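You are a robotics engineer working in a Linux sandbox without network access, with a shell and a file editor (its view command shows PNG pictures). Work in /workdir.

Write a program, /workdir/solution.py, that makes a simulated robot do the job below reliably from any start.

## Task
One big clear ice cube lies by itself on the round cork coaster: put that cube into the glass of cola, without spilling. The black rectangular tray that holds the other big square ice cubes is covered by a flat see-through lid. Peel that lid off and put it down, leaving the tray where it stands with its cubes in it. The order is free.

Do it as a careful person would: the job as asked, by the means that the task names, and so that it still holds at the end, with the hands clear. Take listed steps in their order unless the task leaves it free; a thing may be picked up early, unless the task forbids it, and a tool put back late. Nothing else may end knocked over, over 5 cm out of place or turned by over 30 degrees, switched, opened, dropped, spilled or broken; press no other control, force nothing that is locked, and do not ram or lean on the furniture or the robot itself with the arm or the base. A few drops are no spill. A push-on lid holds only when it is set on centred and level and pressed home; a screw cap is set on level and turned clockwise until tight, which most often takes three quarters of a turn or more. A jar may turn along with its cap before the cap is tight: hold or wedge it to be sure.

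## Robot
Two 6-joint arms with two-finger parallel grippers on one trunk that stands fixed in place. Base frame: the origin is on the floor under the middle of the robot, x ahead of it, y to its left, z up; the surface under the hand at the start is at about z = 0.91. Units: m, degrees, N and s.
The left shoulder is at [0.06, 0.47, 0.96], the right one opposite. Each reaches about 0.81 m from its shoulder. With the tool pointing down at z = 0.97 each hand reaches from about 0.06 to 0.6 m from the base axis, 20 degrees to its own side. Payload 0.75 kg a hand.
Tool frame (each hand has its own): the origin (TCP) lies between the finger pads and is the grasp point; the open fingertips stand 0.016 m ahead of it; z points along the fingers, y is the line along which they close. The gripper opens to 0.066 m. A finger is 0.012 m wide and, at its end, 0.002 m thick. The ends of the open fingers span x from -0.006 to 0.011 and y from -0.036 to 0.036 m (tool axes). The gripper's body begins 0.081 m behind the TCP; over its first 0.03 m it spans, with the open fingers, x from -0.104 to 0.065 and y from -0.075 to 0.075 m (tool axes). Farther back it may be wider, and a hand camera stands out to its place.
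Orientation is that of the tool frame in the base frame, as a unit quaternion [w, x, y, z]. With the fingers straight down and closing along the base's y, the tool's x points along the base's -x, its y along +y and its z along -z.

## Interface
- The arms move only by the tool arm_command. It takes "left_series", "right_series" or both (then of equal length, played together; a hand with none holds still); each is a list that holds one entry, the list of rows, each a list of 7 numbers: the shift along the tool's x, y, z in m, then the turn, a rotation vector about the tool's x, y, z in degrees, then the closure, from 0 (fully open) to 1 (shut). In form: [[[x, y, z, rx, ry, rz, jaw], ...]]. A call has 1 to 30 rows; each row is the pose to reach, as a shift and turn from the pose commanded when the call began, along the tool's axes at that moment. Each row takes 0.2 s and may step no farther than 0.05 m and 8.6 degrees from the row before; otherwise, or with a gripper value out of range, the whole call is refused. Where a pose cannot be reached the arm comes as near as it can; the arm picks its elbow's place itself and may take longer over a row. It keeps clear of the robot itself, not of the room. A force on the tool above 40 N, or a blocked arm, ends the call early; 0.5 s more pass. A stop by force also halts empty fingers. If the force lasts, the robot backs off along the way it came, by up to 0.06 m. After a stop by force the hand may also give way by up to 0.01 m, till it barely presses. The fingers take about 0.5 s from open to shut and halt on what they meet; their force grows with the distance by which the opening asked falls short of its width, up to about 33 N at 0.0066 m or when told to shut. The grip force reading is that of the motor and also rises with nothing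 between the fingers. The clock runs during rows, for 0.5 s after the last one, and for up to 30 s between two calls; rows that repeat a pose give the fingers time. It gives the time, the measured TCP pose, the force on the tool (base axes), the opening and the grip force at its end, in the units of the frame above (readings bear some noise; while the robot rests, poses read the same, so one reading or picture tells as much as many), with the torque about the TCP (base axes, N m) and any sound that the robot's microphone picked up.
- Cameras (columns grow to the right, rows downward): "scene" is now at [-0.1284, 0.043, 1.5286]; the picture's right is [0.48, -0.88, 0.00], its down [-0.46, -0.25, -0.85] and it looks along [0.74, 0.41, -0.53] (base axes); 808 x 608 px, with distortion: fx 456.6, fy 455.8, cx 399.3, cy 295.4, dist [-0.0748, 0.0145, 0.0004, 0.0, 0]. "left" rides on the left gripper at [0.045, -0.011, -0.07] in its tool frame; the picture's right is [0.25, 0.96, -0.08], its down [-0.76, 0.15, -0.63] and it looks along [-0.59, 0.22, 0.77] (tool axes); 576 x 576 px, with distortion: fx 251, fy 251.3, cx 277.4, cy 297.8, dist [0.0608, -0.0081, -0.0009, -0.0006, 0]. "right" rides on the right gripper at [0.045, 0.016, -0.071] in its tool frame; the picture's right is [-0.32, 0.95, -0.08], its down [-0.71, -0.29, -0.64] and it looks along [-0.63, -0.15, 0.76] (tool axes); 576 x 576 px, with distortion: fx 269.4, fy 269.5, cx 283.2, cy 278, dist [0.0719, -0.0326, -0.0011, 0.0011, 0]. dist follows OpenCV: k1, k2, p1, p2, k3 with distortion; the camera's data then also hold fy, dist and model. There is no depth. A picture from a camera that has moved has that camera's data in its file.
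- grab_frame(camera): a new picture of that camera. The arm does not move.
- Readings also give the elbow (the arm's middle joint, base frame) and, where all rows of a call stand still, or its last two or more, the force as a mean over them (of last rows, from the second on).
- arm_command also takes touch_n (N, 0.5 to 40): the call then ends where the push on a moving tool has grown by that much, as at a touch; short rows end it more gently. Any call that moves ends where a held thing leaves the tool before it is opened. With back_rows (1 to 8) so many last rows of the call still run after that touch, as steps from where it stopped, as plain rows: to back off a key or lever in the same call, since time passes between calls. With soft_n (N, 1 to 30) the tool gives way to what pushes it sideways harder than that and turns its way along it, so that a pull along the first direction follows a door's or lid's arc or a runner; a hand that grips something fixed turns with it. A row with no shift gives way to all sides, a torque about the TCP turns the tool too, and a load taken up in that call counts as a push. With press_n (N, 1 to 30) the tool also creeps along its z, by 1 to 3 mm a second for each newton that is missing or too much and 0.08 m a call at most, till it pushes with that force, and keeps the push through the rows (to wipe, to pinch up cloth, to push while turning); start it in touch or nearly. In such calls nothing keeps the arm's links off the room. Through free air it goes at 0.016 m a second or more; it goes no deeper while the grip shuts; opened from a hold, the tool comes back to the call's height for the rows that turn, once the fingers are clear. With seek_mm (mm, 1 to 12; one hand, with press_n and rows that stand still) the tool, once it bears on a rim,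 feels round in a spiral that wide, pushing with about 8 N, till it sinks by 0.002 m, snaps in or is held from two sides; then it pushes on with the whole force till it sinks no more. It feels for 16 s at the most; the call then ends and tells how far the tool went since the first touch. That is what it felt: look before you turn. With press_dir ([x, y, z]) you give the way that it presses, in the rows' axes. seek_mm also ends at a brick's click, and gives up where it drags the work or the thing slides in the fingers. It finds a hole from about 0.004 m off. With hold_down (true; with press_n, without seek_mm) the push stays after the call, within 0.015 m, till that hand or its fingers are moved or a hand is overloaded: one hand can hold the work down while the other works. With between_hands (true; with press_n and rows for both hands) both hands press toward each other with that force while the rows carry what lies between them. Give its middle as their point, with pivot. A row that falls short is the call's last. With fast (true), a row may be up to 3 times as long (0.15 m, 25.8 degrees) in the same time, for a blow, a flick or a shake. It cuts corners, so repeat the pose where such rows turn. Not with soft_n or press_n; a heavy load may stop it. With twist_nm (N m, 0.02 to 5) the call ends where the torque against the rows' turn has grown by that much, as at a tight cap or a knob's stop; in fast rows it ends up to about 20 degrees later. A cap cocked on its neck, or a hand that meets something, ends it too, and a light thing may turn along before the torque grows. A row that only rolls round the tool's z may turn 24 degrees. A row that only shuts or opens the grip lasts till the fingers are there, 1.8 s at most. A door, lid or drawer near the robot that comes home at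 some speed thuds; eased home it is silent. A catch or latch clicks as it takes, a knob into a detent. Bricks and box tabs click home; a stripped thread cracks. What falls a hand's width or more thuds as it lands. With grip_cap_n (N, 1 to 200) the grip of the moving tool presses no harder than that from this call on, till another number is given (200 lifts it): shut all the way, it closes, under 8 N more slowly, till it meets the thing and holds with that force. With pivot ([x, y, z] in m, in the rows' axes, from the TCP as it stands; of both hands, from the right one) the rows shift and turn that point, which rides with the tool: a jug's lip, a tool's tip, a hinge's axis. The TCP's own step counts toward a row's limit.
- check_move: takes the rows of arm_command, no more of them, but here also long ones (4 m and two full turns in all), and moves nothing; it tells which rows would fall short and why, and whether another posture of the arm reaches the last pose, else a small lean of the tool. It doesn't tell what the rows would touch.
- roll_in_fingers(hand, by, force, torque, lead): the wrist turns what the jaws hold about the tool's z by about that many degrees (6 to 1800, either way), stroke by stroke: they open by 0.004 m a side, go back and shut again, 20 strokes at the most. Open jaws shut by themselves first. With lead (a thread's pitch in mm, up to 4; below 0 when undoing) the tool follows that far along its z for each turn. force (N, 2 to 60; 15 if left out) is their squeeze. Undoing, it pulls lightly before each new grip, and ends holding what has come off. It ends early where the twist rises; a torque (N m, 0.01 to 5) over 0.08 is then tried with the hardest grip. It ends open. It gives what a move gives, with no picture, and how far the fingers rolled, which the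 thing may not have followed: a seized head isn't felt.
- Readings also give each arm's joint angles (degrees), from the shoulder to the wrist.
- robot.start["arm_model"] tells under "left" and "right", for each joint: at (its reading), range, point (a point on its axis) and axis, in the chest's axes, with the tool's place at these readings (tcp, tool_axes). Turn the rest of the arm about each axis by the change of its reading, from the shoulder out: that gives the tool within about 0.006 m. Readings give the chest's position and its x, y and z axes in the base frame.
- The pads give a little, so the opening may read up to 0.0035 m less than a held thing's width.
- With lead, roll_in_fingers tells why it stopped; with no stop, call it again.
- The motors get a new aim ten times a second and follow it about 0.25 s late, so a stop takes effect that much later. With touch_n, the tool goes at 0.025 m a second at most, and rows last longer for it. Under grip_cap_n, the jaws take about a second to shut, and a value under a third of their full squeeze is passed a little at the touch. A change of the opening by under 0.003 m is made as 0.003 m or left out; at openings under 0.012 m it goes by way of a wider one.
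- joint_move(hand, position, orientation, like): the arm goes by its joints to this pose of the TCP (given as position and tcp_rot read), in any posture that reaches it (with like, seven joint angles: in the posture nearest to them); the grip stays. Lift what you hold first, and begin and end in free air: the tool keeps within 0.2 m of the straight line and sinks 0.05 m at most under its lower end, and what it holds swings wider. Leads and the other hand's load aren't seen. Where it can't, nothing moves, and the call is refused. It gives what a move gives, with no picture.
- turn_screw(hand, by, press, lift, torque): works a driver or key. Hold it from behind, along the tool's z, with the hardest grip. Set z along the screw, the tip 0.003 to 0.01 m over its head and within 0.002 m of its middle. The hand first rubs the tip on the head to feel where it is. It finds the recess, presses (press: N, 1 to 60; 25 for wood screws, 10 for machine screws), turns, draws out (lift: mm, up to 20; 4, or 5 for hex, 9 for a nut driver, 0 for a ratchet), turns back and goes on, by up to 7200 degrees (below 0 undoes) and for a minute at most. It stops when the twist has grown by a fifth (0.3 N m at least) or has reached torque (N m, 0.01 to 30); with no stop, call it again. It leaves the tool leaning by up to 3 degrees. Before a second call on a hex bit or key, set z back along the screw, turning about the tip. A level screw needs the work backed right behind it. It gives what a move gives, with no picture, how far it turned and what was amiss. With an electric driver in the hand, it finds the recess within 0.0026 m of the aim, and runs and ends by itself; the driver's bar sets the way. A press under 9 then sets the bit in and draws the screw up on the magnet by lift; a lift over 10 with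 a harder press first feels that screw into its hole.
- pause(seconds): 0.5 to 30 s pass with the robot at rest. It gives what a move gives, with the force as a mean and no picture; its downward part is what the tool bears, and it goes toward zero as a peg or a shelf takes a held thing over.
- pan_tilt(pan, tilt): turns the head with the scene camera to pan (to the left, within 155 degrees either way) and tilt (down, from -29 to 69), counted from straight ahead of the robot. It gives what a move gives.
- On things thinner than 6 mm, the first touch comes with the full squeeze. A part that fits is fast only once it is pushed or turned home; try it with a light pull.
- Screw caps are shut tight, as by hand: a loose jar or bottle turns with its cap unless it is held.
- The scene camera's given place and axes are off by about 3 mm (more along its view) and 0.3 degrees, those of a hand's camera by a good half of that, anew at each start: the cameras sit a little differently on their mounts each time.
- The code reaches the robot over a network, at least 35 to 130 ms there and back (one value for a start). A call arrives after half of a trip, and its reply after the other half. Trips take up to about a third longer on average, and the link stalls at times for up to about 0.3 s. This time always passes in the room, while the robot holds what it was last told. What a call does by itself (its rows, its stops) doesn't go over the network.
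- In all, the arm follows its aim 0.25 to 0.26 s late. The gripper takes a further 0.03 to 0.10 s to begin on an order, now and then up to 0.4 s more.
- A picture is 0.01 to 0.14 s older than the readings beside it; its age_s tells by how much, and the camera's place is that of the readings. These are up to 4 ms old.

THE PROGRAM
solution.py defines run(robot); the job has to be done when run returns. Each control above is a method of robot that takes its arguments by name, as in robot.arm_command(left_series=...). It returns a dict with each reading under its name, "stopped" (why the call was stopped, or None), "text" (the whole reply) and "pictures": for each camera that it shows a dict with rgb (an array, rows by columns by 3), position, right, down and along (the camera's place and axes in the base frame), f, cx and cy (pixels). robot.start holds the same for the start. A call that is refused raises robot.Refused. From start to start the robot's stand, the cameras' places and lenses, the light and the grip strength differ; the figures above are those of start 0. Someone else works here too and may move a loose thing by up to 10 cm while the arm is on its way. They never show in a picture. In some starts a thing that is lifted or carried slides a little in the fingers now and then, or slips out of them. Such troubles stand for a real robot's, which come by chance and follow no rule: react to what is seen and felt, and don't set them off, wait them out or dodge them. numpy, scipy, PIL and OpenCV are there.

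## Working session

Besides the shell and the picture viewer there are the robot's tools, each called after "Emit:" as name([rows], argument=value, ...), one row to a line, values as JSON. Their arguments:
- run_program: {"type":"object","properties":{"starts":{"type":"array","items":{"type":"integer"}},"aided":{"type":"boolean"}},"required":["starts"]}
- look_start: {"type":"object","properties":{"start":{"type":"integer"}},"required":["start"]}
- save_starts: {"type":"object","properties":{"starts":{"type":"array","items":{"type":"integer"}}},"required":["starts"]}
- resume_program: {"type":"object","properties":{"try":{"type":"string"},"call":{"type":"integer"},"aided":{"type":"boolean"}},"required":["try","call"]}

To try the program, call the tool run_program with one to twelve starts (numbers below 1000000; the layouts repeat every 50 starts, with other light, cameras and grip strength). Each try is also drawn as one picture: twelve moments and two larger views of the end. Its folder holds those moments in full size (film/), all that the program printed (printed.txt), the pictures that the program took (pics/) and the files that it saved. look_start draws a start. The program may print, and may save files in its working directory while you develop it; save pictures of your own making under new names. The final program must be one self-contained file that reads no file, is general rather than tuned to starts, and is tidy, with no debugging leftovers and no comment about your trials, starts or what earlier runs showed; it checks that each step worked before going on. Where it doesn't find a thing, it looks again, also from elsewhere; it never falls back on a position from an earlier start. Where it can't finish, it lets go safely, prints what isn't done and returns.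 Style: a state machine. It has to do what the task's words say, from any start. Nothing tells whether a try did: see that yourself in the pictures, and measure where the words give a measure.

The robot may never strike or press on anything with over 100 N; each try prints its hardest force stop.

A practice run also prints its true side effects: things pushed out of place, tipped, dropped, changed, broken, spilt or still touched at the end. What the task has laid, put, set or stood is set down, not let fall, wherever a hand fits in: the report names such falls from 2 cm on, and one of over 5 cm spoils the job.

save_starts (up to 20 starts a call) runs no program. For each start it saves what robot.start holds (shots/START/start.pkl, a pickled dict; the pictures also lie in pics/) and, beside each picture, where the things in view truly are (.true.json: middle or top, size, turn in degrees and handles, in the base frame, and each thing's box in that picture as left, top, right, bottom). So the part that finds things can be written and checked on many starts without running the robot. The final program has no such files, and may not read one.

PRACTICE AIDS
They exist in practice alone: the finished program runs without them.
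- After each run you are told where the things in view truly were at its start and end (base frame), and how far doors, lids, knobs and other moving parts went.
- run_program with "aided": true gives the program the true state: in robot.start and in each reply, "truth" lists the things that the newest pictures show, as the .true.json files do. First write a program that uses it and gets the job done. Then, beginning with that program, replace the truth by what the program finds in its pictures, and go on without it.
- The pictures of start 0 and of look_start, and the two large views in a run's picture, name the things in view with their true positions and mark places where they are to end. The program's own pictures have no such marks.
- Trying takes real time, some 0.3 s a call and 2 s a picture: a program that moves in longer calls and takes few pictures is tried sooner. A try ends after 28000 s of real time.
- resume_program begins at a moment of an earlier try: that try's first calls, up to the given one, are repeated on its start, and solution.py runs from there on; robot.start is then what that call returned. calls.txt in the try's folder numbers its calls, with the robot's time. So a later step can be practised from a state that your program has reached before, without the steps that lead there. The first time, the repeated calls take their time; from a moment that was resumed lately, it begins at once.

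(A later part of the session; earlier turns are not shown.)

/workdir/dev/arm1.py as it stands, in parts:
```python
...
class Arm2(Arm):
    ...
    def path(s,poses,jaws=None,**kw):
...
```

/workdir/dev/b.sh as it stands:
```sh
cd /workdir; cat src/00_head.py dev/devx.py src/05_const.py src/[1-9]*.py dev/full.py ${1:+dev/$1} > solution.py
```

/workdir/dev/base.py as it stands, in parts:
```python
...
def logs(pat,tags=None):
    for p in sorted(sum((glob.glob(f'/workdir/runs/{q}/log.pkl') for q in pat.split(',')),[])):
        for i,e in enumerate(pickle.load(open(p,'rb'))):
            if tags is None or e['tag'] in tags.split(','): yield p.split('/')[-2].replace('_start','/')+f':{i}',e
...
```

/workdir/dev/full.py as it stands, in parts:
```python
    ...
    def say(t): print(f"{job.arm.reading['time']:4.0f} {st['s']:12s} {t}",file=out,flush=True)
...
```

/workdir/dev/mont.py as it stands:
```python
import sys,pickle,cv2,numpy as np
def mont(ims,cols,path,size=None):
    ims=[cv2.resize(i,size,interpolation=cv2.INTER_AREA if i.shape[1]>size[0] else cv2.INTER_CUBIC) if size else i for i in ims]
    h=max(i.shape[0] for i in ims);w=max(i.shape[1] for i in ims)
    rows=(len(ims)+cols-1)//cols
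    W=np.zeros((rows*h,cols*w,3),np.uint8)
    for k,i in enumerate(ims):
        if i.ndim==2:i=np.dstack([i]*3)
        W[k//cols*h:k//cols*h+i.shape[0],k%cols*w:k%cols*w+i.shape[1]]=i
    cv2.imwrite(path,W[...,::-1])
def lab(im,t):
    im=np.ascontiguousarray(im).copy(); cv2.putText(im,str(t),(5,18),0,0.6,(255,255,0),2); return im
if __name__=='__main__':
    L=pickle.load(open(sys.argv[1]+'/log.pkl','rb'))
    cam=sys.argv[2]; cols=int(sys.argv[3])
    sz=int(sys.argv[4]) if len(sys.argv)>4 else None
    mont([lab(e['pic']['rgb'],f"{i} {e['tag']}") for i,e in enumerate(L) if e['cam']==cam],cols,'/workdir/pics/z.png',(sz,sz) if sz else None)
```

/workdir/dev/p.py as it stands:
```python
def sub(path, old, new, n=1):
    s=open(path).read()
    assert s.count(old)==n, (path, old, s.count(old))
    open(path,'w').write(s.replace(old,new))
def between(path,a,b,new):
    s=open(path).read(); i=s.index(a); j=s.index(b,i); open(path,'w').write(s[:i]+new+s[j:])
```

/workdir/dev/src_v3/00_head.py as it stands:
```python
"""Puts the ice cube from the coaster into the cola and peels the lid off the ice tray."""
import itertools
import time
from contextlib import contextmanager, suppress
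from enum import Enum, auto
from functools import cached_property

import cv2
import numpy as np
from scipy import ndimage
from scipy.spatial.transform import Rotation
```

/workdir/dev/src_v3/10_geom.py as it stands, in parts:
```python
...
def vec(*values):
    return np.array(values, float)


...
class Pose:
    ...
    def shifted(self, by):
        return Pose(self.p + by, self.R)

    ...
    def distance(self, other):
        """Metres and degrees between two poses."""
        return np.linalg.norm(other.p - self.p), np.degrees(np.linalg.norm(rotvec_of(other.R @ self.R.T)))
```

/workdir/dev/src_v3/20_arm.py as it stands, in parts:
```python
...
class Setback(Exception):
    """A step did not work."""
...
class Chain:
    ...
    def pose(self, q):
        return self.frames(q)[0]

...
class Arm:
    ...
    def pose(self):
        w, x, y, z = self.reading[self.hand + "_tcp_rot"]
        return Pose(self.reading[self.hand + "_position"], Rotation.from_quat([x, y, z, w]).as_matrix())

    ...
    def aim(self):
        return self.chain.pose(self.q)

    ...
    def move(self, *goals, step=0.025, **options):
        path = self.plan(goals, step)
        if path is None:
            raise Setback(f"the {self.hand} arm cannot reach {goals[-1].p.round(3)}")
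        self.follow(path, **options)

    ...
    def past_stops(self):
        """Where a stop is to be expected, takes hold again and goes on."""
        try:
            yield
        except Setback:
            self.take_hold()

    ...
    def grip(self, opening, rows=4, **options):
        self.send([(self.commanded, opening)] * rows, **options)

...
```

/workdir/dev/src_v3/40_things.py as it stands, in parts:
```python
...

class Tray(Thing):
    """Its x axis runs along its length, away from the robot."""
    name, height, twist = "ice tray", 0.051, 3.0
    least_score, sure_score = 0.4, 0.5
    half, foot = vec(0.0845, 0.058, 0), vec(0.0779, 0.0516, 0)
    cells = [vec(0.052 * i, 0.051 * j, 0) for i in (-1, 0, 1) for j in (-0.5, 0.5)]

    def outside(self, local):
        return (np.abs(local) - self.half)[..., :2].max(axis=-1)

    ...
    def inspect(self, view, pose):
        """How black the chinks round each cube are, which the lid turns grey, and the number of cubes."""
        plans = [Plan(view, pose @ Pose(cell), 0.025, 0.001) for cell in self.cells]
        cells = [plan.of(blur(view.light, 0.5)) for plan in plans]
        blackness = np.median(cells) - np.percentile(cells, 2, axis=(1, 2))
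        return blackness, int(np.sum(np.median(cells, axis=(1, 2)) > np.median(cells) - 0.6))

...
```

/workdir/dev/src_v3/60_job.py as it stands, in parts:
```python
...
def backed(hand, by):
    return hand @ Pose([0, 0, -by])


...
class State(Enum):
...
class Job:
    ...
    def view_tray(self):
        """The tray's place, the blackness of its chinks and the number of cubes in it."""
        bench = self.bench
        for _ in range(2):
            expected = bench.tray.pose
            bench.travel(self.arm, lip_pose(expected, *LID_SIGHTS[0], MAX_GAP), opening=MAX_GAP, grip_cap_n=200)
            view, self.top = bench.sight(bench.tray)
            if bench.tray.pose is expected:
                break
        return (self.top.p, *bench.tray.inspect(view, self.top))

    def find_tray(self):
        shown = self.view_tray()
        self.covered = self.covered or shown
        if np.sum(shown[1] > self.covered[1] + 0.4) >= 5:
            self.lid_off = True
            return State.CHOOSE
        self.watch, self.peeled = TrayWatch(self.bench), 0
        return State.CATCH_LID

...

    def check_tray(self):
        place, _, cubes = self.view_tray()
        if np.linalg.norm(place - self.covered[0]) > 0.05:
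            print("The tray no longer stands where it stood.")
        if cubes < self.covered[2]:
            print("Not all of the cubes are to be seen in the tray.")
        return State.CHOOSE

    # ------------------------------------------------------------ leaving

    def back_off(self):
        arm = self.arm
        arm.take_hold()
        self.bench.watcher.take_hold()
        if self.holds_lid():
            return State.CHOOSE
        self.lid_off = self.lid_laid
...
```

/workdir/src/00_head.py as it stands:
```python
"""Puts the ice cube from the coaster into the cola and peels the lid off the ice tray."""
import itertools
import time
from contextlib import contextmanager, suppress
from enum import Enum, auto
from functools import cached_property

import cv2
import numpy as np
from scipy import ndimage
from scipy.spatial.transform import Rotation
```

```bash
cd /workdir && python3 dev/sm.py 073 | cut -c1-330; cat dev/base.py; ls runs/073_start1116 runs/073_start1116/film runs/073_start1116/pics | head -80 | tr '\n' ' '
```

```text
1100; spot .60,.65,.05,.60,.64,.08; v3; gl .61,.59; w.00,.00,.00,.00; ice 2.24; tr .70,.60,.52,.51; [0.8 1.2 0.8 0.8 0.6 0.6] 5; [1.9 2.4 1.8 1.7 1.8 1.5] 5; catch -0.5 g2.2; waits 7; place -60 400 -51 y33; el 54,59,75,102,118
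1103; spot .59,.66,.09,.59,.58,.11; v3; gl .65,.56; w.00,.00,.00,.00; ice 2.54; tr .62,.66,.57,.48; [0.6 1.2 0.6 0.7 0.4 0.5] 5; [1.5 2.2 1.5 1.5 1.5 1.5] 5; catch 0.1 g2.2; waits 1; place -60 420 -51 y11; el 51,53,52,52,83
1104; spot .68,.59,.00,.68,.51!,.03; v3; gl .61,.64; w.00,.00,.00,.00; ice 2.51; tr .64,.65,.62,.57; [0.7 1.2 0.6 0.7 0.5 0.5] 5; [1.8 2.2 1.9 1.8 1.8 1.7] 5; catch -0.2 g2.2; waits 10; place -60 400 -51 y15; el 82,85,71,112,102
1111; spot .62,.65,.06,.61,.61,.07; v3; gl .69,.59; w.12,.15,.16,.16,.11,.12,.12,.06,.00,.01; ice 2.15; tr .70,.59,.58,.51; [0.9 1.2 0.8 0.8 0.6 0.5] 5; [1.6 2.  1.6 1.5 1.4 1.4] 5; catch -0.1 g2.2; waits 6; place -60 380 -51 y17; el 52,52,47,68,86
1112; spot .60,.69,.03,.60,.62,.06; v3; gl .54,.62; w.00,.00,.00,.00; ice 2.27; tr .62,.68,.58,.48; [0.8 1.2 0.8 0.8 0.6 0.6] 5; [1.7 2.3 1.6 1.6 1.6 1.4] 5; catch 0.8 g2.1; waits 6; place -60 360 -51 y26; el 48,55,49,88,103
1116; spot .27!,.56,.01,.23!,.49,.27!,.60,.04,.23!,.49; v3; gl .67,.64; w.00,.00,.00,.00; ice 2.51; tr .75,.61,.57,.56; [0.9 1.2 0.9 0.8 0.7 0.6] 5; [1.8 2.3 1.8 1.6 1.8 1.8] 5; catch 0.3 g2.2; waits 6; place 120 420 -51 y42; el 74,78,75,111,56
1120; spot .71,.61,.05,.71,.60,.07; v3; gl .47,.48; w.50,.41,.00,.01,.00,.00; ice 2.67; tr .62,.68,.63,.52; [0.6 1.1 0.7 0.9 0.5 0.6] 5; [1.4 2.1 1.5 1.5 1.4 1.5] 5; catch 0.3 g2.3; waits 4; place 0 400 -51 y4; el 49,47,60,53,109
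1124; spot .59,.58,.07,.58,.59,.09; v3; gl .66,.60; w.00,.00,.00,.00; ice 2.01; tr .75,.68,.61,.51; [1.  1.2 1.  0.8 0.8 0.6] 5; [1.7 2.1 1.7 1.6 1.5 1.5] 5; catch 3.9,-0.0 g1.9; waits 12; place 100 320 -51 y-36; el 48,49,58,50,70
1125; spot .63,.60,.05,.63,.58,.08; v3; gl .66,.62; w.00,.00,.00,.00; ice 2.47; tr .63,.68,.63,.51; [0.8 1.2 0.9 0.9 0.8 0.7] 5; [1.7 2.2 1.9 1.8 1.9 1.8] 5; catch -0.3 g2.4; waits 13; place -60 380 -51 y7; el 72,77,86,111,113
1129; spot .64,.64,.02,.64,.57,.05; v3; gl .64,.65; w.00,.00,.00,.00; ice 2.88; tr .63,.60,.52,.50; [0.6 1.2 0.6 0.8 0.5 0.7] 5; [1.4 2.3 1.6 1.5 1.5 1.4] 5; catch -0.5 g2.4; waits 8; place -60 400 -51 y5; el 62,67,63,101,97
1132; spot .68,.59,.01,.68,.56,.04; v3; gl .62,.63; w.00,.00,.00,.00; ice 2.21; tr .72,.69,.58,.55; [0.6 1.2 0.6 0.7 0.6 0.6] 5; [1.7 2.1 1.8 1.7 1.8 1.7] 5; catch -0.1 g2.6; waits 8; place 0 380 -51 y-5; el 51,57,48,92,69
1134; spot .61,.61,.01,.62,.57,.04; v3; gl .56,.63; w.00,.00,.00,.00; ice 2.39; tr .69,.65,.55,.52; [0.6 1.2 0.6 0.7 0.5 0.6] 5; [1.5 2.5 1.3 1.5 1.2 1.3] 5; catch -0.4 g2.2; waits 5; place -60 400 -51 y8; el 57,63,67,102,102
import sys,pickle,json,glob,time
for f in sorted(glob.glob('/workdir/src/*.py')): exec(compile(open(f).read(),f,'exec'))
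np.set_printoptions(precision=4, suppress=True, linewidth=170)
sys.path.insert(0,'/workdir/dev')
from mont import mont,lab
T_CUBE='big ice cube in the cola';T_GLASS='glass of cola';T_TRAY='big-cube ice tray';T_LID='lid of the big-cube ice tray'
def shot(n):
    st=pickle.load(open(f'/workdir/shots/{n}/start.pkl','rb')); T={}
    for c in('left','right','scene'):
        for t in json.load(open(f'/workdir/shots/{n}/pics/000_{c}.true.json'))['things']: T[t['name']]=t
    return st,T
class Fake:
    def __init__(s,st): s.start=st
def mkview(e):
    if e['cam']=='scene': return View(e['pic'])
    r=e['read']; h=e['cam']; w,x,y,z=r[h+'_tcp_rot']
    return View(e['pic'],Pose(r[h+'_position'],Rotation.from_quat([x,y,z,w]).as_matrix()),r[h+'_finger_gap'])
def logs(pat,tags=None):
    for p in sorted(sum((glob.glob(f'/workdir/runs/{q}/log.pkl') for q in pat.split(',')),[])):
        for i,e in enumerate(pickle.load(open(p,'rb'))):
            if tags is None or e['tag'] in tags.split(','): yield p.split('/')[-2].replace('_start','/')+f':{i}',e
def tpose(t,top=True): return Pose(vec(*t['centre'][:2],t['foot_top_z'][int(top)]),rot_z(t['yaw']))
def overlay(v,sets,size=440,pad=1.25,gamma=.7,mask=False):
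    px=[v.project(P) for P,_ in sets]; a=px[0]; a=np.clip(a.real,0,v.rgb.shape[1])+1j*np.clip(a.imag,0,v.rgb.shape[0])
    c=(a.real.max()+a.real.min())/2+1j*(a.imag.max()+a.imag.min())/2; w=max(np.ptp(a.real),np.ptp(a.imag),20)*pad; k=size/w; o=c-w/2*(1+1j)
    rgb=255*(v.rgb/255)**gamma
    if mask: rgb[...,2]+=(1-v.free)*60
    im=cv2.warpAffine(rgb.clip(0,255).astype(np.uint8),np.array([[k,0,-k*o.real],[0,k,-k*o.imag]]),(size,size),flags=cv2.INTER_CUBIC)
    for a,(_,col) in zip(px,sets):
        if col is None: continue
        for p in (a-o)*k*16: cv2.circle(im,(int(p.real),int(p.imag)),10,col,-1,cv2.LINE_AA,4)
    return im
def pts(shape,pose,v): return np.concatenate([pose@c.points for c in shape(pose.inv()@v.pose.p)])
fm=lambda v,k=1000:' '.join(f'{x*k:5.1f}' for x in np.ravel(v))
Z='/workdir/pics/z.png'
def cubepts(P,v): return np.concatenate([P@np.linspace(a,b,16) for a,b in cube_outline(P.inv()@v.pose.p)])
runs/073_start1116: calls.txt film film.png log.pkl pics printed.txt say.txt solution.py  runs/073_start1116/film: 00_0s.png 01_11s.png 02_31s.png 03_49s.png 04_69s.png 05_83s.png 06_106s.png 07_130s.png 08_160s.png 09_193s.png 10_221s.png 11_244s.png  runs/073_start1116/pics: 000_left.json 000_left.png 000_right.json 000_right.png 000_scene.json 000_scene.png 006_scene.json 006_scene.png 007_left.json 007_left.png 009_scene.json 009_scene.png 013_left.json 013_left.png 015_left.json 015_left.png 017_left.json 017_left.png 026_left.json 026_left.png 028_left.json 028_left.png 038_left.json 038_left.png 039_left.json 039_left.png 040_left.json 040_left.png 041_left.json 041_left.png 042_left.json 042_left.png 043_left.json 043_left.png 046_left.json 046_left.png 047_left.json 047_left.png 048_left.json 048_left.png 049_left.json 049_left.png 050_left.json 050_left.png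 051_left.json 051_left.png 056_left.json 056_left.png 059_scene.json 059_scene.png 060_left.json 060_left.png 062_scene.json 062_scene.png 066_left.json 
```

View /workdir/runs/073_start1116/film.png

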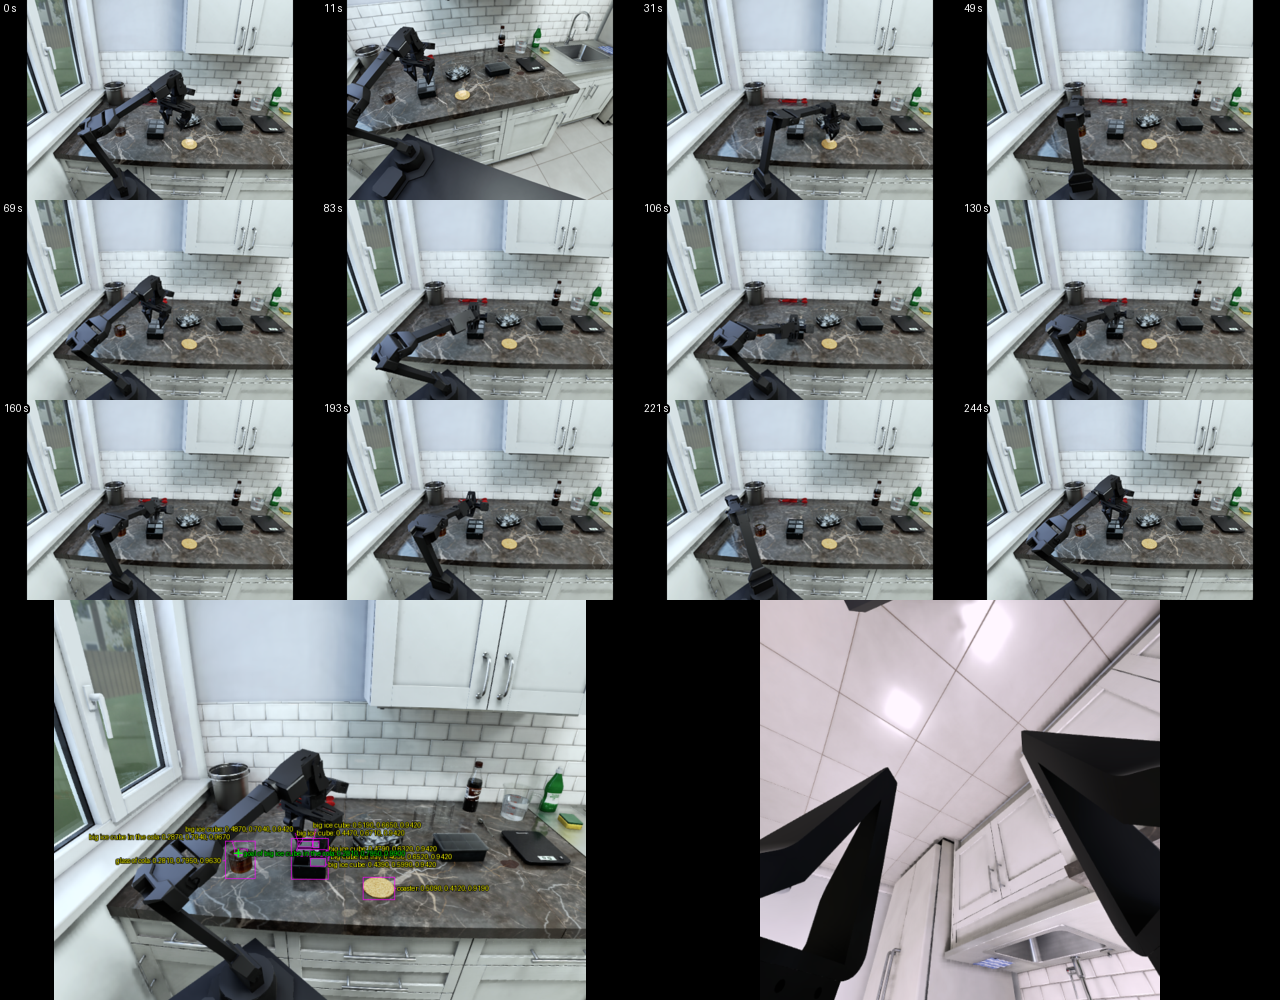

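```bash
cd /workdir && cat dev/x4.py && grep -n "covered\|view_tray" src/60_job.py && ls dev/x*.py | tr '\n' ' '
```

```text
def tweak(r,job,say,after):
    job.lid_laid=True; job.retire=lambda: State.END
    rng=np.random.default_rng(r.n); drops=list(rng.uniform(.05,.55,2)); fg=job.find_glass
    def f():
        if not drops: return fg()
        a=job.arm; fol=a.follow; k=drops.pop()
        def cut(path,**o):
            a.follow=fol; n=int(len(path)*(.15+k)); fol(path[:n+2],opening=[0]*n+[.046]*2); raise Setback('dropped on purpose')
        a.follow=cut; return fg()
    job.find_glass=f
70:        self.covered = None              # the tray's place, chinks and cubes before the lid is touched
261:    def view_tray(self):
273:        shown = self.view_tray()
274:        self.covered = self.covered or shown
275:        if np.sum(shown[1] > self.covered[1] + 0.4) >= 5:
386:        place, _, cubes = self.view_tray()
387:        if np.linalg.norm(place - self.covered[0]) > 0.05:
389:        if cubes < self.covered[2]:
dev/x1.py dev/x10.py dev/x11.py dev/x11h.py dev/x12.py dev/x2.py dev/x3.py dev/x4.py dev/x5.py dev/x6.py dev/x6h.py dev/x7.py dev/x7h.py dev/x8.py dev/x9.py 
```

```bash
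cd /workdir && python3 - <<'E'
import sys; sys.path.insert(0,'dev')
from p import *
sub('src/00_head.py','import time\n','import time\nfrom collections import namedtuple\n')
sub('src/40_things.py','''class Tray(Thing):
''','''Inspection = namedtuple("Inspection", "blackness cubes place")


class Tray(Thing):
''')
sub('src/40_things.py','''        """How black the chinks round each cube are, which the lid turns grey, and the number of cubes."""''',
'''        """How black the chinks round each cube are, which the lid turns grey, the number of cubes and the place."""''')
sub('src/40_things.py','''        return blackness, int(np.sum(np.median(cells, axis=(1, 2)) > np.median(cells) - 0.6))''',
'''        return Inspection(blackness, np.sum(np.median(cells, axis=(1, 2)) > np.median(cells) - 0.6), pose.p)''')
sub('src/60_job.py',"# the tray's place, chinks and cubes before the lid is touched","# the inspection of the tray before the lid is touched")
sub('src/60_job.py','''    def view_tray(self):
        """The tray's place, the blackness of its chinks and the number of cubes in it."""
''','''    def inspect_tray(self):
        """Looks into the tray, always from the same side and distance."""
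''')
sub('src/60_job.py','return (self.top.p, *bench.tray.inspect(view, self.top))','return bench.tray.inspect(view, self.top)')
sub('src/60_job.py','''        shown = self.view_tray()
        self.covered = self.covered or shown
        if np.sum(shown[1] > self.covered[1] + 0.4) >= 5:''','''        shown = self.inspect_tray()
        self.covered = self.covered or shown
        if np.sum(shown.blackness > self.covered.blackness + 0.4) >= 5:''')
between('src/60_job.py','    def check_tray(self):','    # ------------------------------------------------------------ leaving','''    def check_tray(self):
        shown = self.inspect_tray()
        if np.median(shown.blackness - self.covered.blackness) < 0.15:
            self.lid_laid = False
            raise Setback("the tray is still covered")
        if np.linalg.norm(shown.place - self.covered.place) > 0.05:
            print("The tray no longer stands where it stood.")
        if shown.cubes < self.covered.cubes:
            print("Not all of the cubes are to be seen in the tray.")
        return State.CHOOSE

''')
E
grep -n "view_tray" src/*.py dev/full.py dev/x12.py
cat > dev/x13.py <<'E'
def tweak(r,job,say,after):
    # lid only; the fingers are opened on purpose at some step of the peel or the carry
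    job.cube_done=True
    k=[2,6,11,16,19,'lift','carry'][(r.n//50)%7]; a=job.arm; left=[1]; say(f'drop at {k}')
    def slip():
        left.pop(); p=a.aim
        with a.past_stops(): a.grip(0.012,rows=1)
        with a.past_stops(): a.move(backed(p,0.03),opening=0.012,step=0.01)
        with a.past_stops(): a.grip(0,rows=2)
    hl=job.holds_lid
    def h():
        if left and r.tag=='peel_lid' and job.peeled==k: slip()
        return hl()
    job.holds_lid=h
    ll=job.lay_lid
    def l():
        if left and k=='lift': slip()
        if left and k=='carry':
            a.move(a.aim.shifted(job.top.R@vec(0,.12,0.02))); slip()
        return ll()
    job.lay_lid=l
E
sh dev/b.sh x13.py && python3 -c "import solution" && python3 -c "
for n in [1400,1451,1504,1562,1625,1679,1732]: print(n,n%50,[2,6,11,16,19,'lift','carry'][(n//50)%7])"
```

```text
1400 0 2
1451 1 6
1504 4 11
1562 12 16
1625 25 19
1679 29 lift
1732 32 carry
```

Emit:
run_program(starts=[1400,1451,1504,1562,1625,1679,1732], aided=true)

```text
start 1400: the program ran to its end; ended at 259 s after 131 calls; force stops 0; side effects: none; picture: runs/074_start1400/film.png
truly, at the start (base frame, m): big ice cube in the cola middle [0.426, 0.105, 0.937], turned -68.0 degrees; glass of cola middle [0.463, 0.526, 0.956], turned -66.0 degrees; big-cube ice tray middle [0.514, 0.311, 0.936], turned 7.0 degrees; lid of the big-cube ice tray middle [0.514, 0.311, 0.961], turned 7.0 degrees; coaster middle [0.426, 0.105, 0.913], turned -68.0 degrees; kitchen scale tare button middle [0.66, -0.563, 0.929], slid to -0.0 (shut 0.0, open 0.002)
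truly, at the end (base frame, m): big ice cube in the cola middle [0.426, 0.105, 0.937], turned -68.0 degrees; glass of cola middle [0.463, 0.526, 0.956], turned -66.0 degrees; big-cube ice tray middle [0.507, 0.305, 0.936], turned 6.0 degrees; floor of the far left cell of the big-cube ice tra middle [0.453, 0.325, 0.912], slid to -0.0 (shut 0.0, open 0.03); big ice cube middle [0.504, 0.33, 0.936], turned 6.0 degrees; big ice cube middle [0.46, 0.275, 0.936], turned 6.0 degrees; lid of the big-cube ice tray middle [0.396, 0.713, 0.913], turned 39.0 degrees; big ice cube middle [0.509, 0.28, 0.936], turned 6.0 degrees; big ice cube middle [0.557, 0.335, 0.936], turned 6.0 degrees; big ice cube middle [0.561, 0.285, 0.936], turned 6.0 degrees; left unit drawer middle [0.445, 0.627, 0.78], slid to 0.0 (shut 0.0, open 0.475)
truly, parts that move: kitchen scale tare button slides from 0 (shut) to 2 (open) mm: -0 at the start, -0 to -0 on the way, -0 at the end; left unit drawer slides from 0 (shut) to 475 (open) mm: 0 at the start, 0 to 0 on the way, 0 at the end; top drawer unit drawer slides from 0 (shut) to 475 (open) mm: 0 at the start, 0 to 0 on the way, 0 at the end; second drawer unit drawer slides from 0 (shut) to 475 (open) mm: 0 at the start, 0 to 0 on the way, 0 at the end; window handle turns from 0 (shut) to 90 (open) degrees: 0 at the start, 0 to 0 on the way, 0 at the end; floor of the far left cell of the big-cube ice tra slides from 0 (shut) to 30 (open) mm: -0 at the start, -0 to -0 on the way, -0 at the end
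PEEL_LID: the lid has slipped out of the fingers

start 1451: the program ran to its end; ended at 150 s after 73 calls; force stops 0; side effects: none; picture: runs/074_start1451/film.png
truly, at the start (base frame, m): big ice cube in the cola middle [0.433, 0.095, 0.931], turned -89.0 degrees; glass of cola middle [0.446, 0.54, 0.951], turned -75.0 degrees; big-cube ice tray middle [0.53, 0.319, 0.931], turned 6.0 degrees; lid of the big-cube ice tray middle [0.53, 0.319, 0.955], turned 6.0 degrees; coaster middle [0.433, 0.095, 0.908], turned -89.0 degrees; kitchen scale tare button middle [0.66, -0.557, 0.924], slid to -0.0 (shut 0.0, open 0.002)
truly, at the end (base frame, m): big ice cube in the cola middle [0.433, 0.095, 0.931], turned -89.0 degrees; glass of cola middle [0.446, 0.54, 0.951], turned -75.0 degrees; big-cube ice tray middle [0.508, 0.322, 0.931], turned 5.0 degrees; floor of the far left cell of the big-cube ice tra middle [0.455, 0.343, 0.907], slid to -0.0 (shut 0.0, open 0.03); big ice cube middle [0.458, 0.292, 0.931], turned 5.0 degrees; big ice cube middle [0.505, 0.347, 0.931], turned 5.0 degrees; big ice cube middle [0.509, 0.296, 0.931], turned 5.0 degrees; big ice cube middle [0.556, 0.351, 0.931], turned 5.0 degrees; big ice cube middle [0.561, 0.301, 0.931], turned 5.0 degrees; lid of the big-cube ice tray middle [0.538, 0.23, 0.944], turned -53.0 degrees
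truly, parts that move: kitchen scale tare button slides from 0 (shut) to 2 (open) mm: -0 at the start, -0 to -0 on the way, -0 at the end; left unit drawer slides from 0 (shut) to 475 (open) mm: 0 at the start, 0 to 0 on the way, 0 at the end; top drawer unit drawer slides from 0 (shut) to 475 (open) mm: 0 at the start, 0 to 0 on the way, 0 at the end; second drawer unit drawer slides from 0 (shut) to 475 (open) mm: 0 at the start, 0 to 0 on the way, 0 at the end; floor of the far left cell of the big-cube ice tra slides from 0 (shut) to 30 (open) mm: -0 at the start, -0 to -0 on the way, -0 at the end
PEEL_LID: the lid has slipped out of the fingers
Not done: the lid is not put down.

start 1504: the program ran to its end; ended at 257 s after 135 calls; force stops 0; side effects: none; picture: runs/074_start1504/film.png
truly, at the start (base frame, m): big ice cube in the cola middle [0.392, 0.182, 0.927], turned -90.0 degrees; glass of cola middle [0.458, 0.618, 0.947], turned -82.0 degrees; big-cube ice tray middle [0.508, 0.388, 0.926], turned 3.0 degrees; lid of the big-cube ice tray middle [0.508, 0.388, 0.951], turned 3.0 degrees; coaster middle [0.392, 0.182, 0.904], turned -90.0 degrees; kitchen scale tare button middle [0.591, -0.494, 0.92], slid to -0.0 (shut 0.0, open 0.002); kitchen scale middle [0.674, -0.435, 0.91], turned -87.0 degrees
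truly, at the end (base frame, m): big ice cube in the cola middle [0.392, 0.182, 0.927], turned -90.0 degrees; glass of cola middle [0.458, 0.618, 0.947], turned -82.0 degrees; big-cube ice tray middle [0.507, 0.388, 0.926], turned 3.0 degrees; big ice cube middle [0.455, 0.36, 0.926], turned 3.0 degrees; lid of the big-cube ice tray middle [0.533, 0.389, 0.955], turned 4.0 degrees; kitchen scale tare button middle [0.591, -0.494, 0.92], slid to -0.0 (shut 0.0, open 0.002); coaster middle [0.392, 0.182, 0.904], turned -90.0 degrees
truly, parts that move: kitchen scale tare button slides from 0 (shut) to 2 (open) mm: -0 at the start, -0 to -0 on the way, -0 at the end; top drawer unit drawer slides from 0 (shut) to 475 (open) mm: 0 at the start, 0 to 0 on the way, 0 at the end; left unit drawer slides from 0 (shut) to 475 (open) mm: 0 at the start, 0 to 0 on the way, 0 at the end; right unit drawer slides from 0 (shut) to 475 (open) mm: 0 at the start, 0 to 0 on the way, 0 at the end; second drawer unit drawer slides from 0 (shut) to 475 (open) mm: 0 at the start, 0 to 0 on the way, 0 at the end; floor of the far left cell of the big-cube ice tra slides from 0 (shut) to 30 (open) mm: -0 at the start, -0 to -0 on the way, -0 at the end
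PEEL_LID: the lid has slipped out of the fingers
CATCH_LID: the tray has been moved
CATCH_LID: the tray has been moved
CATCH_LID: the tray has been moved
CATCH_LID: the tray has been moved
Not done: the lid is not peeled off.

start 1562: the program ran to its end; ended at 532 s after 279 calls; force stops 0; side effects: none; picture: runs/074_start1562/film.png
truly, at the start (base frame, m): big ice cube in the cola middle [0.495, 0.106, 0.942], turned -69.0 degrees; glass of cola middle [0.541, 0.52, 0.961], turned -71.0 degrees; big-cube ice tray middle [0.592, 0.327, 0.941], turned 5.0 degrees; lid of the big-cube ice tray middle [0.592, 0.327, 0.965], turned 5.0 degrees; coaster middle [0.495, 0.106, 0.918], turned -69.0 degrees
truly, at the end (base frame, m): big ice cube in the cola middle [0.495, 0.106, 0.942], turned -69.0 degrees; glass of cola middle [0.541, 0.52, 0.961], turned -71.0 degrees; big-cube ice tray middle [0.62, 0.335, 0.941], turned 6.0 degrees; big ice cube middle [0.572, 0.304, 0.941], turned 6.0 degrees
truly, parts that move: left unit drawer slides from 0 (shut) to 475 (open) mm: 0 at the start, 0 to 0 on the way, 0 at the end; top drawer unit drawer slides from 0 (shut) to 475 (open) mm: 0 at the start, 0 to 0 on the way, 0 at the end; second drawer unit drawer slides from 0 (shut) to 475 (open) mm: 0 at the start, 0 to 0 on the way, 0 at the end; floor of the far left cell of the big-cube ice tra slides from 0 (shut) to 30 (open) mm: -0 at the start, -0 to -0 on the way, -0 at the end
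PEEL_LID: the lid has slipped out of the fingers
CATCH_LID: the tray has been moved
CATCH_LID: the tray has been moved
CATCH_LID: the lid's lip does not come between the fingers
CATCH_LID: the lid's lip does not come between the fingers
Not done: the lid is not peeled off.

start 1625: the program ran to its end; ended at 656 s after 309 calls; force stops 0; side effects: none; picture: runs/074_start1625/film.png
truly, at the start (base frame, m): big ice cube in the cola middle [0.381, 0.125, 0.933], turned -76.0 degrees; glass of cola middle [0.419, 0.517, 0.953], turned -105.0 degrees; big-cube ice tray middle [0.489, 0.319, 0.932], turned 2.0 degrees; lid of the big-cube ice tray middle [0.489, 0.319, 0.957], turned 2.0 degrees; coaster middle [0.381, 0.125, 0.91], turned -76.0 degrees; kitchen scale tare button middle [0.568, -0.564, 0.926], slid to -0.0 (shut 0.0, open 0.002); kitchen scale middle [0.652, -0.506, 0.916], turned -88.0 degrees; right unit drawer middle [0.486, -0.424, 0.776], slid to 0.0 (shut 0.0, open 0.475)
truly, at the end (base frame, m): big ice cube in the cola middle [0.381, 0.125, 0.933], turned -76.0 degrees; glass of cola middle [0.419, 0.517, 0.953], turned -105.0 degrees; big-cube ice tray middle [0.492, 0.33, 0.932], turned 1.0 degrees; big ice cube middle [0.44, 0.303, 0.932], turned 1.0 degrees; lid of the big-cube ice tray middle [0.525, 0.335, 0.958], turned 1.0 degrees; kitchen scale tare button middle [0.568, -0.564, 0.926], slid to -0.0 (shut 0.0, open 0.002); coaster middle [0.381, 0.125, 0.91], turned -76.0 degrees; right unit drawer middle [0.486, -0.424, 0.776], slid to 0.0 (shut 0.0, open 0.475); kitchen scale middle [0.652, -0.506, 0.916], turned -88.0 degrees
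truly, parts that move: kitchen scale tare button slides from 0 (shut) to 2 (open) mm: -0 at the start, -0 to -0 on the way, -0 at the end; right unit drawer slides from 0 (shut) to 475 (open) mm: 0 at the start, 0 to 0 on the way, 0 at the end; left unit drawer slides from 0 (shut) to 475 (open) mm: 0 at the start, 0 to 0 on the way, 0 at the end; top drawer unit drawer slides from 0 (shut) to 475 (open) mm: 0 at the start, 0 to 0 on the way, 0 at the end; second drawer unit drawer slides from 0 (shut) to 475 (open) mm: 0 at the start, 0 to 0 on the way, 0 at the end; floor of the far left cell of the big-cube ice tra slides from 0 (shut) to 30 (open) mm: -0 at the start, -0 to -0 on the way, -0 at the end
PEEL_LID: the lid has slipped out of the fingers
CATCH_LID: the lid's lip does not come between the fingers
CATCH_LID: the lid's lip does not come between the fingers
CATCH_LID: the lid's lip does not come between the fingers
CATCH_LID: the lid's lip does not come between the fingers
Not done: the lid is not peeled off.

start 1679: the program ran to its end; ended at 163 s after 91 calls; force stops 0; side effects: none; picture: runs/074_start1679/film.png
truly, at the start (base frame, m): big ice cube in the cola middle [0.406, 0.118, 0.946], turned -112.0 degrees; glass of cola middle [0.482, 0.551, 0.966], turned -80.0 degrees; big-cube ice tray middle [0.531, 0.318, 0.945], turned -2.0 degrees; kitchen scale tare button middle [0.542, -0.568, 0.939], slid to -0.0 (shut 0.0, open 0.002); lid of the big-cube ice tray middle [0.531, 0.318, 0.97], turned -2.0 degrees; coaster middle [0.406, 0.118, 0.923], turned -112.0 degrees; kitchen scale middle [0.63, -0.516, 0.929], turned -92.0 degrees; right unit drawer middle [0.471, -0.422, 0.789], slid to 0.0 (shut 0.0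, open 0.475); lid of the spare ice tray middle [0.602, -0.205, 0.97], turned -88.0 degrees
truly, at the end (base frame, m): big ice cube in the cola middle [0.406, 0.118, 0.946], turned -112.0 degrees; glass of cola middle [0.482, 0.551, 0.966], turned -80.0 degrees; big-cube ice tray middle [0.524, 0.315, 0.945], turned -4.0 degrees; floor of the far left cell of the big-cube ice tra middle [0.475, 0.344, 0.921], slid to -0.0 (shut 0.0, open 0.03); big ice cube middle [0.47, 0.293, 0.945], turned -4.0 degrees; big ice cube middle [0.525, 0.34, 0.945], turned -4.0 degrees; kitchen scale tare button middle [0.542, -0.568, 0.939], slid to -0.0 (shut 0.0, open 0.002); big ice cube middle [0.522, 0.289, 0.945], turned -4.0 degrees; big ice cube middle [0.578, 0.337, 0.945], turned -4.0 degrees; big ice cube middle [0.575, 0.286, 0.945], turned -4.0 degrees; lid of the big-cube ice tray middle [0.616, 0.333, 0.965], turned 171.0 degrees; right unit drawer middle [0.471, -0.422, 0.789], slid to 0.0 (shut 0.0, open 0.475); kitchen scale middle [0.63, -0.516, 0.929], turned -92.0 degrees; coaster middle [0.406, 0.118, 0.923], turned -112.0 degrees
truly, parts that move: kitchen scale tare button slides from 0 (shut) to 2 (open) mm: -0 at the start, -0 to -0 on the way, -0 at the end; right unit drawer slides from 0 (shut) to 475 (open) mm: 0 at the start, 0 to 0 on the way, 0 at the end; left unit drawer slides from 0 (shut) to 475 (open) mm: 0 at the start, 0 to 0 on the way, 0 at the end; top drawer unit drawer slides from 0 (shut) to 475 (open) mm: 0 at the start, 0 to 0 on the way, 0 at the end; second drawer unit drawer slides from 0 (shut) to 475 (open) mm: 0 at the start, 0 to 0 on the way, 0 at the end; window handle turns from 0 (shut) to 90 (open) degrees: 0 at the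 start, 0 to 0 on the way, 0 at the end; floor of the far left cell of the big-cube ice tra slides from 0 (shut) to 30 (open) mm: -0 at the start, -0 to -0 on the way, -0 at the end
LAY_LID: the lid has slipped out of the fingers
Not done: the lid is not put down.

start 1732: the program ran to its end; ended at 180 s after 97 calls; force stops 0; side effects: none; picture: runs/074_start1732/film.png
truly, at the start (base frame, m): big ice cube in the cola middle [0.443, 0.114, 0.938], turned -97.0 degrees; glass of cola middle [0.553, 0.51, 0.958], turned -105.0 degrees; big-cube ice tray middle [0.58, 0.295, 0.937], turned -6.0 degrees; kitchen scale tare button middle [0.524, -0.59, 0.931], slid to -0.0 (shut 0.0, open 0.002); lid of the big-cube ice tray middle [0.58, 0.295, 0.962], turned -6.0 degrees; coaster middle [0.443, 0.114, 0.914], turned -97.0 degrees; kitchen scale middle [0.616, -0.545, 0.921], turned -96.0 degrees; right unit drawer middle [0.464, -0.439, 0.781], slid to 0.0 (shut 0.0, open 0.475); lid of the spare ice tray middle [0.611, -0.232, 0.962], turned -92.0 degrees; spare ice tray middle [0.611, -0.232, 0.937], turned -92.0 degrees
truly, at the end (base frame, m): big ice cube in the cola middle [0.443, 0.114, 0.938], turned -97.0 degrees; glass of cola middle [0.553, 0.51, 0.958], turned -105.0 degrees; big-cube ice tray middle [0.575, 0.296, 0.937], turned -7.0 degrees; kitchen scale tare button middle [0.524, -0.59, 0.931], slid to -0.0 (shut 0.0, open 0.002); floor of the far left cell of the big-cube ice tra middle [0.526, 0.327, 0.913], slid to -0.0 (shut 0.0, open 0.03); big ice cube middle [0.52, 0.277, 0.937], turned -7.0 degrees; big ice cube middle [0.577, 0.321, 0.937], turned -7.0 degrees; kitchen scale middle [0.616, -0.545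, 0.921], turned -96.0 degrees; big ice cube middle [0.571, 0.271, 0.937], turned -7.0 degrees; right unit drawer middle [0.464, -0.439, 0.781], slid to 0.0 (shut 0.0, open 0.475); big ice cube middle [0.628, 0.315, 0.937], turned -7.0 degrees
truly, parts that move: kitchen scale tare button slides from 0 (shut) to 2 (open) mm: -0 at the start, -0 to -0 on the way, -0 at the end; right unit drawer slides from 0 (shut) to 475 (open) mm: 0 at the start, 0 to 0 on the way, 0 at the end; left unit drawer slides from 0 (shut) to 475 (open) mm: 0 at the start, 0 to 0 on the way, 0 at the end; top drawer unit drawer slides from 0 (shut) to 475 (open) mm: 0 at the start, 0 to 0 on the way, 0 at the end; second drawer unit drawer slides from 0 (shut) to 475 (open) mm: 0 at the start, 0 to 0 on the way, 0 at the end; floor of the far left cell of the big-cube ice tra slides from 0 (shut) to 30 (open) mm: -0 at the start, -0 to -0 on the way, -0 at the end
```

```bash
cd /workdir && for s in 1451 1504 1562 1625 1679 1732; do echo $s; grep -B7 -A5 -m1 "slipped out" runs/074_start$s/say.txt | grep -v pitch | cut -c1-150; done; python3 - <<'E'
exec(open('dev/base.py').read())
ims=[]
for s in (1451,1504,1562,1625,1679,1732):
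    L=[(n,e) for n,e in logs(f'074_start{s}','find_tray') if e['cam']=='left']
    n,e=L[1]; im=(255*(np.asarray(e['pic']['rgb'])/255)**.7).astype(np.uint8); im=cv2.resize(im,(480,480)); cv2.putText(im,n,(5,20),0,.6,(255,255,0),1); ims.append(im)
cv2.imwrite(Z,np.vstack([np.hstack(ims[:3]),np.hstack(ims[3:])])[...,::-1])
E
```

```text
1451
  74 peel_lid     wait g2.4 el115 F-13 tip -37 -1 50 | tray -1 3 -22 y-1 t3 [-51 7] | lid 4 4 32 y-1 t4 [-5 70]
  76 peel_lid     g2.4 el113 F-5 tip -29 -1 57 | tray 1 3 -17 y-1 t6 [-51 17] | lid 8 3 35 y-1 t7 [-6 76]
  76 peel_lid     g12.5 el113 F-3 tip -30 -1 55 | tray -2 3 -25 y-1 t0 [-51 -1] | lid 18 3 22 y-2 t28 [-33 78]
  78 peel_lid     g12.5 el114 F-4 tip -54 1 73 | tray -22 5 -25 y-1 t0 [-51 -1] | lid -0 5 23 y-2 t30 [-34 82]
  79 peel_lid     g0.0 el114 F-2 tip -50 1 79 | tray -22 5 -25 y-1 t0 [-51 -1] | lid -1 -89 -13 y-59 t21 [-51 25]
  79 peel_lid     !!! Setback('the lid has slipped out of the fingers')
  82 back_off     g7.9 el114 F-3 cube in tool -208 -144 31 y-10 t0 lean 50 | cube-rim -13 -445 -66
  84 back_off     g7.9 el115 F1 cube in tool -207 -145 70 y-11 t0 lean 50 | cube-rim -13 -445 -66
  88 choose       g7.9 el93 F-7 cube in tool -157 -376 150 y12 t0 lean 13 | cube-rim -13 -445 -66
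  90 choose       g7.9 el93 F-7 cube in tool -152 -375 229 y1 t0 lean 0 | cube-rim -13 -445 -66
  90 choose       spot ice tray head 0.46 NO r0.0 #17
1504
  74 peel_lid     g2.3 el115 F-14 tip 6 2 72 | tray -6 0 -24 y0 t0 [-50 1] | lid 44 1 19 y0 t54 [-50 91]
  76 peel_lid     g2.3 el114 F-16 tip 4 1 73 | tray -5 0 -24 y0 t1 [-50 2] | lid 45 -0 20 y1 t55 [-50 91]
  77 peel_lid     g12.3 el114 F-8 tip 1 1 79 | tray -5 0 -25 y0 t0 [-50 0] | lid 43 -0 23 y0 t51 [-48 95]
  79 peel_lid     g12.2 el115 F1 tip -21 -0 99 | tray -5 0 -25 y0 t0 [-50 0] | lid 20 -0 1 y1 t3 [-6 7]
  80 peel_lid     g0.0 el115 F-0 tip -17 0 103 | tray -5 0 -25 y0 t0 [-50 0] | lid 21 -0 1 y1 t3 [-6 7]
  80 peel_lid     !!! Setback('the lid has slipped out of the fingers')
  83 back_off     g8.0 el115 F-3 cube in tool -201 -162 12 y1 t0 lean 50 | cube-rim -66 -436 -66
  85 back_off     g8.0 el116 F3 cube in tool -201 -161 51 y1 t0 lean 49 | cube-rim -66 -436 -66
  89 choose       g8.0 el93 F-9 cube in tool -112 -292 175 y16 t0 lean 13 | cube-rim -66 -436 -66
  91 choose       g8.0 el93 F-8 cube in tool -112 -288 234 y0 t0 lean 0 | cube-rim -66 -436 -66
  91 choose       spot ice tray head 0.62 err 7 4 2 r0.0 #22
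1562
 104 peel_lid     wait g2.2 el90 F-2 tip 18 -1 94 | tray -11 3 -20 y1 t4 [-51 11] | lid 58 4 33 y2 t70 [-42 109]
 106 peel_lid     g2.2 el90 F1 tip 25 -1 107 | tray -10 3 -25 y1 t0 [-51 -0] | lid 49 4 48 y2 t67 [-29 126]
 107 peel_lid     g12.4 el90 F-1 tip 22 -1 105 | tray -10 3 -25 y1 t0 [-51 -0] | lid 47 5 -5 y1 t0 [-16 6]
 109 peel_lid     g12.4 el93 F2 tip -3 0 124 | tray -10 3 -25 y1 t0 [-51 -0] | lid 48 5 -4 y1 t1 [-13 6]
 110 peel_lid     g0.0 el93 F2 tip 0 -0 129 | tray -10 3 -25 y1 t0 [-51 -0] | lid 48 5 -4 y1 t1 [-13 6]
 110 peel_lid     !!! Setback('the lid has slipped out of the fingers')
 113 back_off     g8.1 el93 F-2 cube in tool -211 -196 0 y13 t0 lean 57 | cube-rim -46 -414 -65
 115 back_off     g8.1 el96 F2 cube in tool -213 -194 39 y14 t0 lean 57 | cube-rim -46 -414 -65
 119 choose       g8.1 el94 F-6 cube in tool -190 -364 158 y34 t0 lean 16 | cube-rim -46 -414 -65
 121 choose       g8.1 el94 F-9 cube in tool -216 -364 222 y21 t0 lean 0 | cube-rim -46 -414 -65
 121 choose       spot ice tray head 0.50 err 8 4 -8 r0.0 #29
1625
 172 peel_lid     g2.3 el113 F-2 tip 44 -0 127 | tray -6 7 -25 y2 t0 [-50 0] | lid 74 12 75 y2 t63 [0 151]
 175 peel_lid     g2.3 el113 F4 tip 52 0 134 | tray -6 7 -25 y2 t0 [-50 0] | lid 86 14 85 y2 t61 [10 159]
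 176 peel_lid     g12.4 el113 F3 tip 51 -0 128 | tray -7 7 -25 y2 t0 [-50 0] | lid 65 13 49 y4 t78 [-34 135]
 178 peel_lid     g12.4 el116 F-0 tip 23 0 139 | tray -7 7 -25 y2 t0 [-50 0] | lid 25 12 0 y2 t0 [-5 5]
 179 peel_lid     g0.0 el116 F-1 tip 24 0 143 | tray -7 7 -25 y2 t0 [-50 0] | lid 25 12 0 y2 t0 [-5 5]
 179 peel_lid     !!! Setback('the lid has slipped out of the fingers')
 182 back_off     g8.0 el117 F-2 cube in tool -181 -221 -54 y2 t0 lean 69 | cube-rim -38 -392 -66
 184 back_off     g8.0 el120 F1 cube in tool -182 -220 -17 y2 t0 lean 70 | cube-rim -38 -392 -66
 188 choose       g8.0 el94 F-9 cube in tool -68 -407 43 y23 t0 lean 29 | cube-rim -38 -392 -66
 191 choose       g8.0 el94 F-6 cube in tool -98 -345 228 y14 t0 lean 0 | cube-rim -38 -392 -66
 191 choose       spot ice tray head 0.53 err 6 6 -10 r0.0 #40
1679
 107 free_lid     g12.6 el105 F-7 tip 43 7 159 | tray -7 -3 -25 y-2 t0 [-50 1] | lid 54 -2 84 y-8 t77 [-0 167]
 109 free_lid     g12.6 el109 F2 tip 15 12 169 | tray -7 -3 -25 y-2 t0 [-50 1] | lid 93 16 -3 y-5 t150 [-50 44]
 110 free_lid     g0.0 el109 F1 tip 17 12 175 | tray -7 -3 -25 y-2 t0 [-50 1] | lid 84 18 -5 y-7 t152 [-50 38]
 110 lay_lid      place -60 400 -51 y6
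 117 lay_lid      g0.0 el98 F-8 tip 15 -134 257 | tray -7 -3 -25 y-2 t0 [-50 1] | lid 95 -398 45 y-15 t152 [0 89]
 123 lay_lid      g0.0 el98 F2 tip 11 1 172 | tray -7 -3 -25 y-2 t0 [-50 1] | lid 95 -398 45 y-15 t152 [0 89]
 123 lay_lid      !!! Setback('the lid has slipped out of the fingers')
 126 back_off     g8.1 el98 F-4 cube in tool -595 -199 -11 y-27 t0 lean 52 | cube-rim -76 -433 -66
 128 back_off     g8.1 el99 F4 cube in tool -595 -200 31 y-27 t0 lean 52 | cube-rim -76 -433 -66
 135 choose       g8.1 el94 F-9 cube in tool -177 -294 256 y9 t0 lean 16 | cube-rim -76 -433 -66
 139 choose       g8.1 el94 F-6 cube in tool -126 -351 215 y-22 t0 lean 0 | cube-rim -76 -433 -66
 139 choose       spot ice tray head 0.53 err 2 2 -5 r0.0 #34
1732Traceback (most recent call last):
  File "<stdin>", line 5, in <module>
IndexError: list index out of range
```

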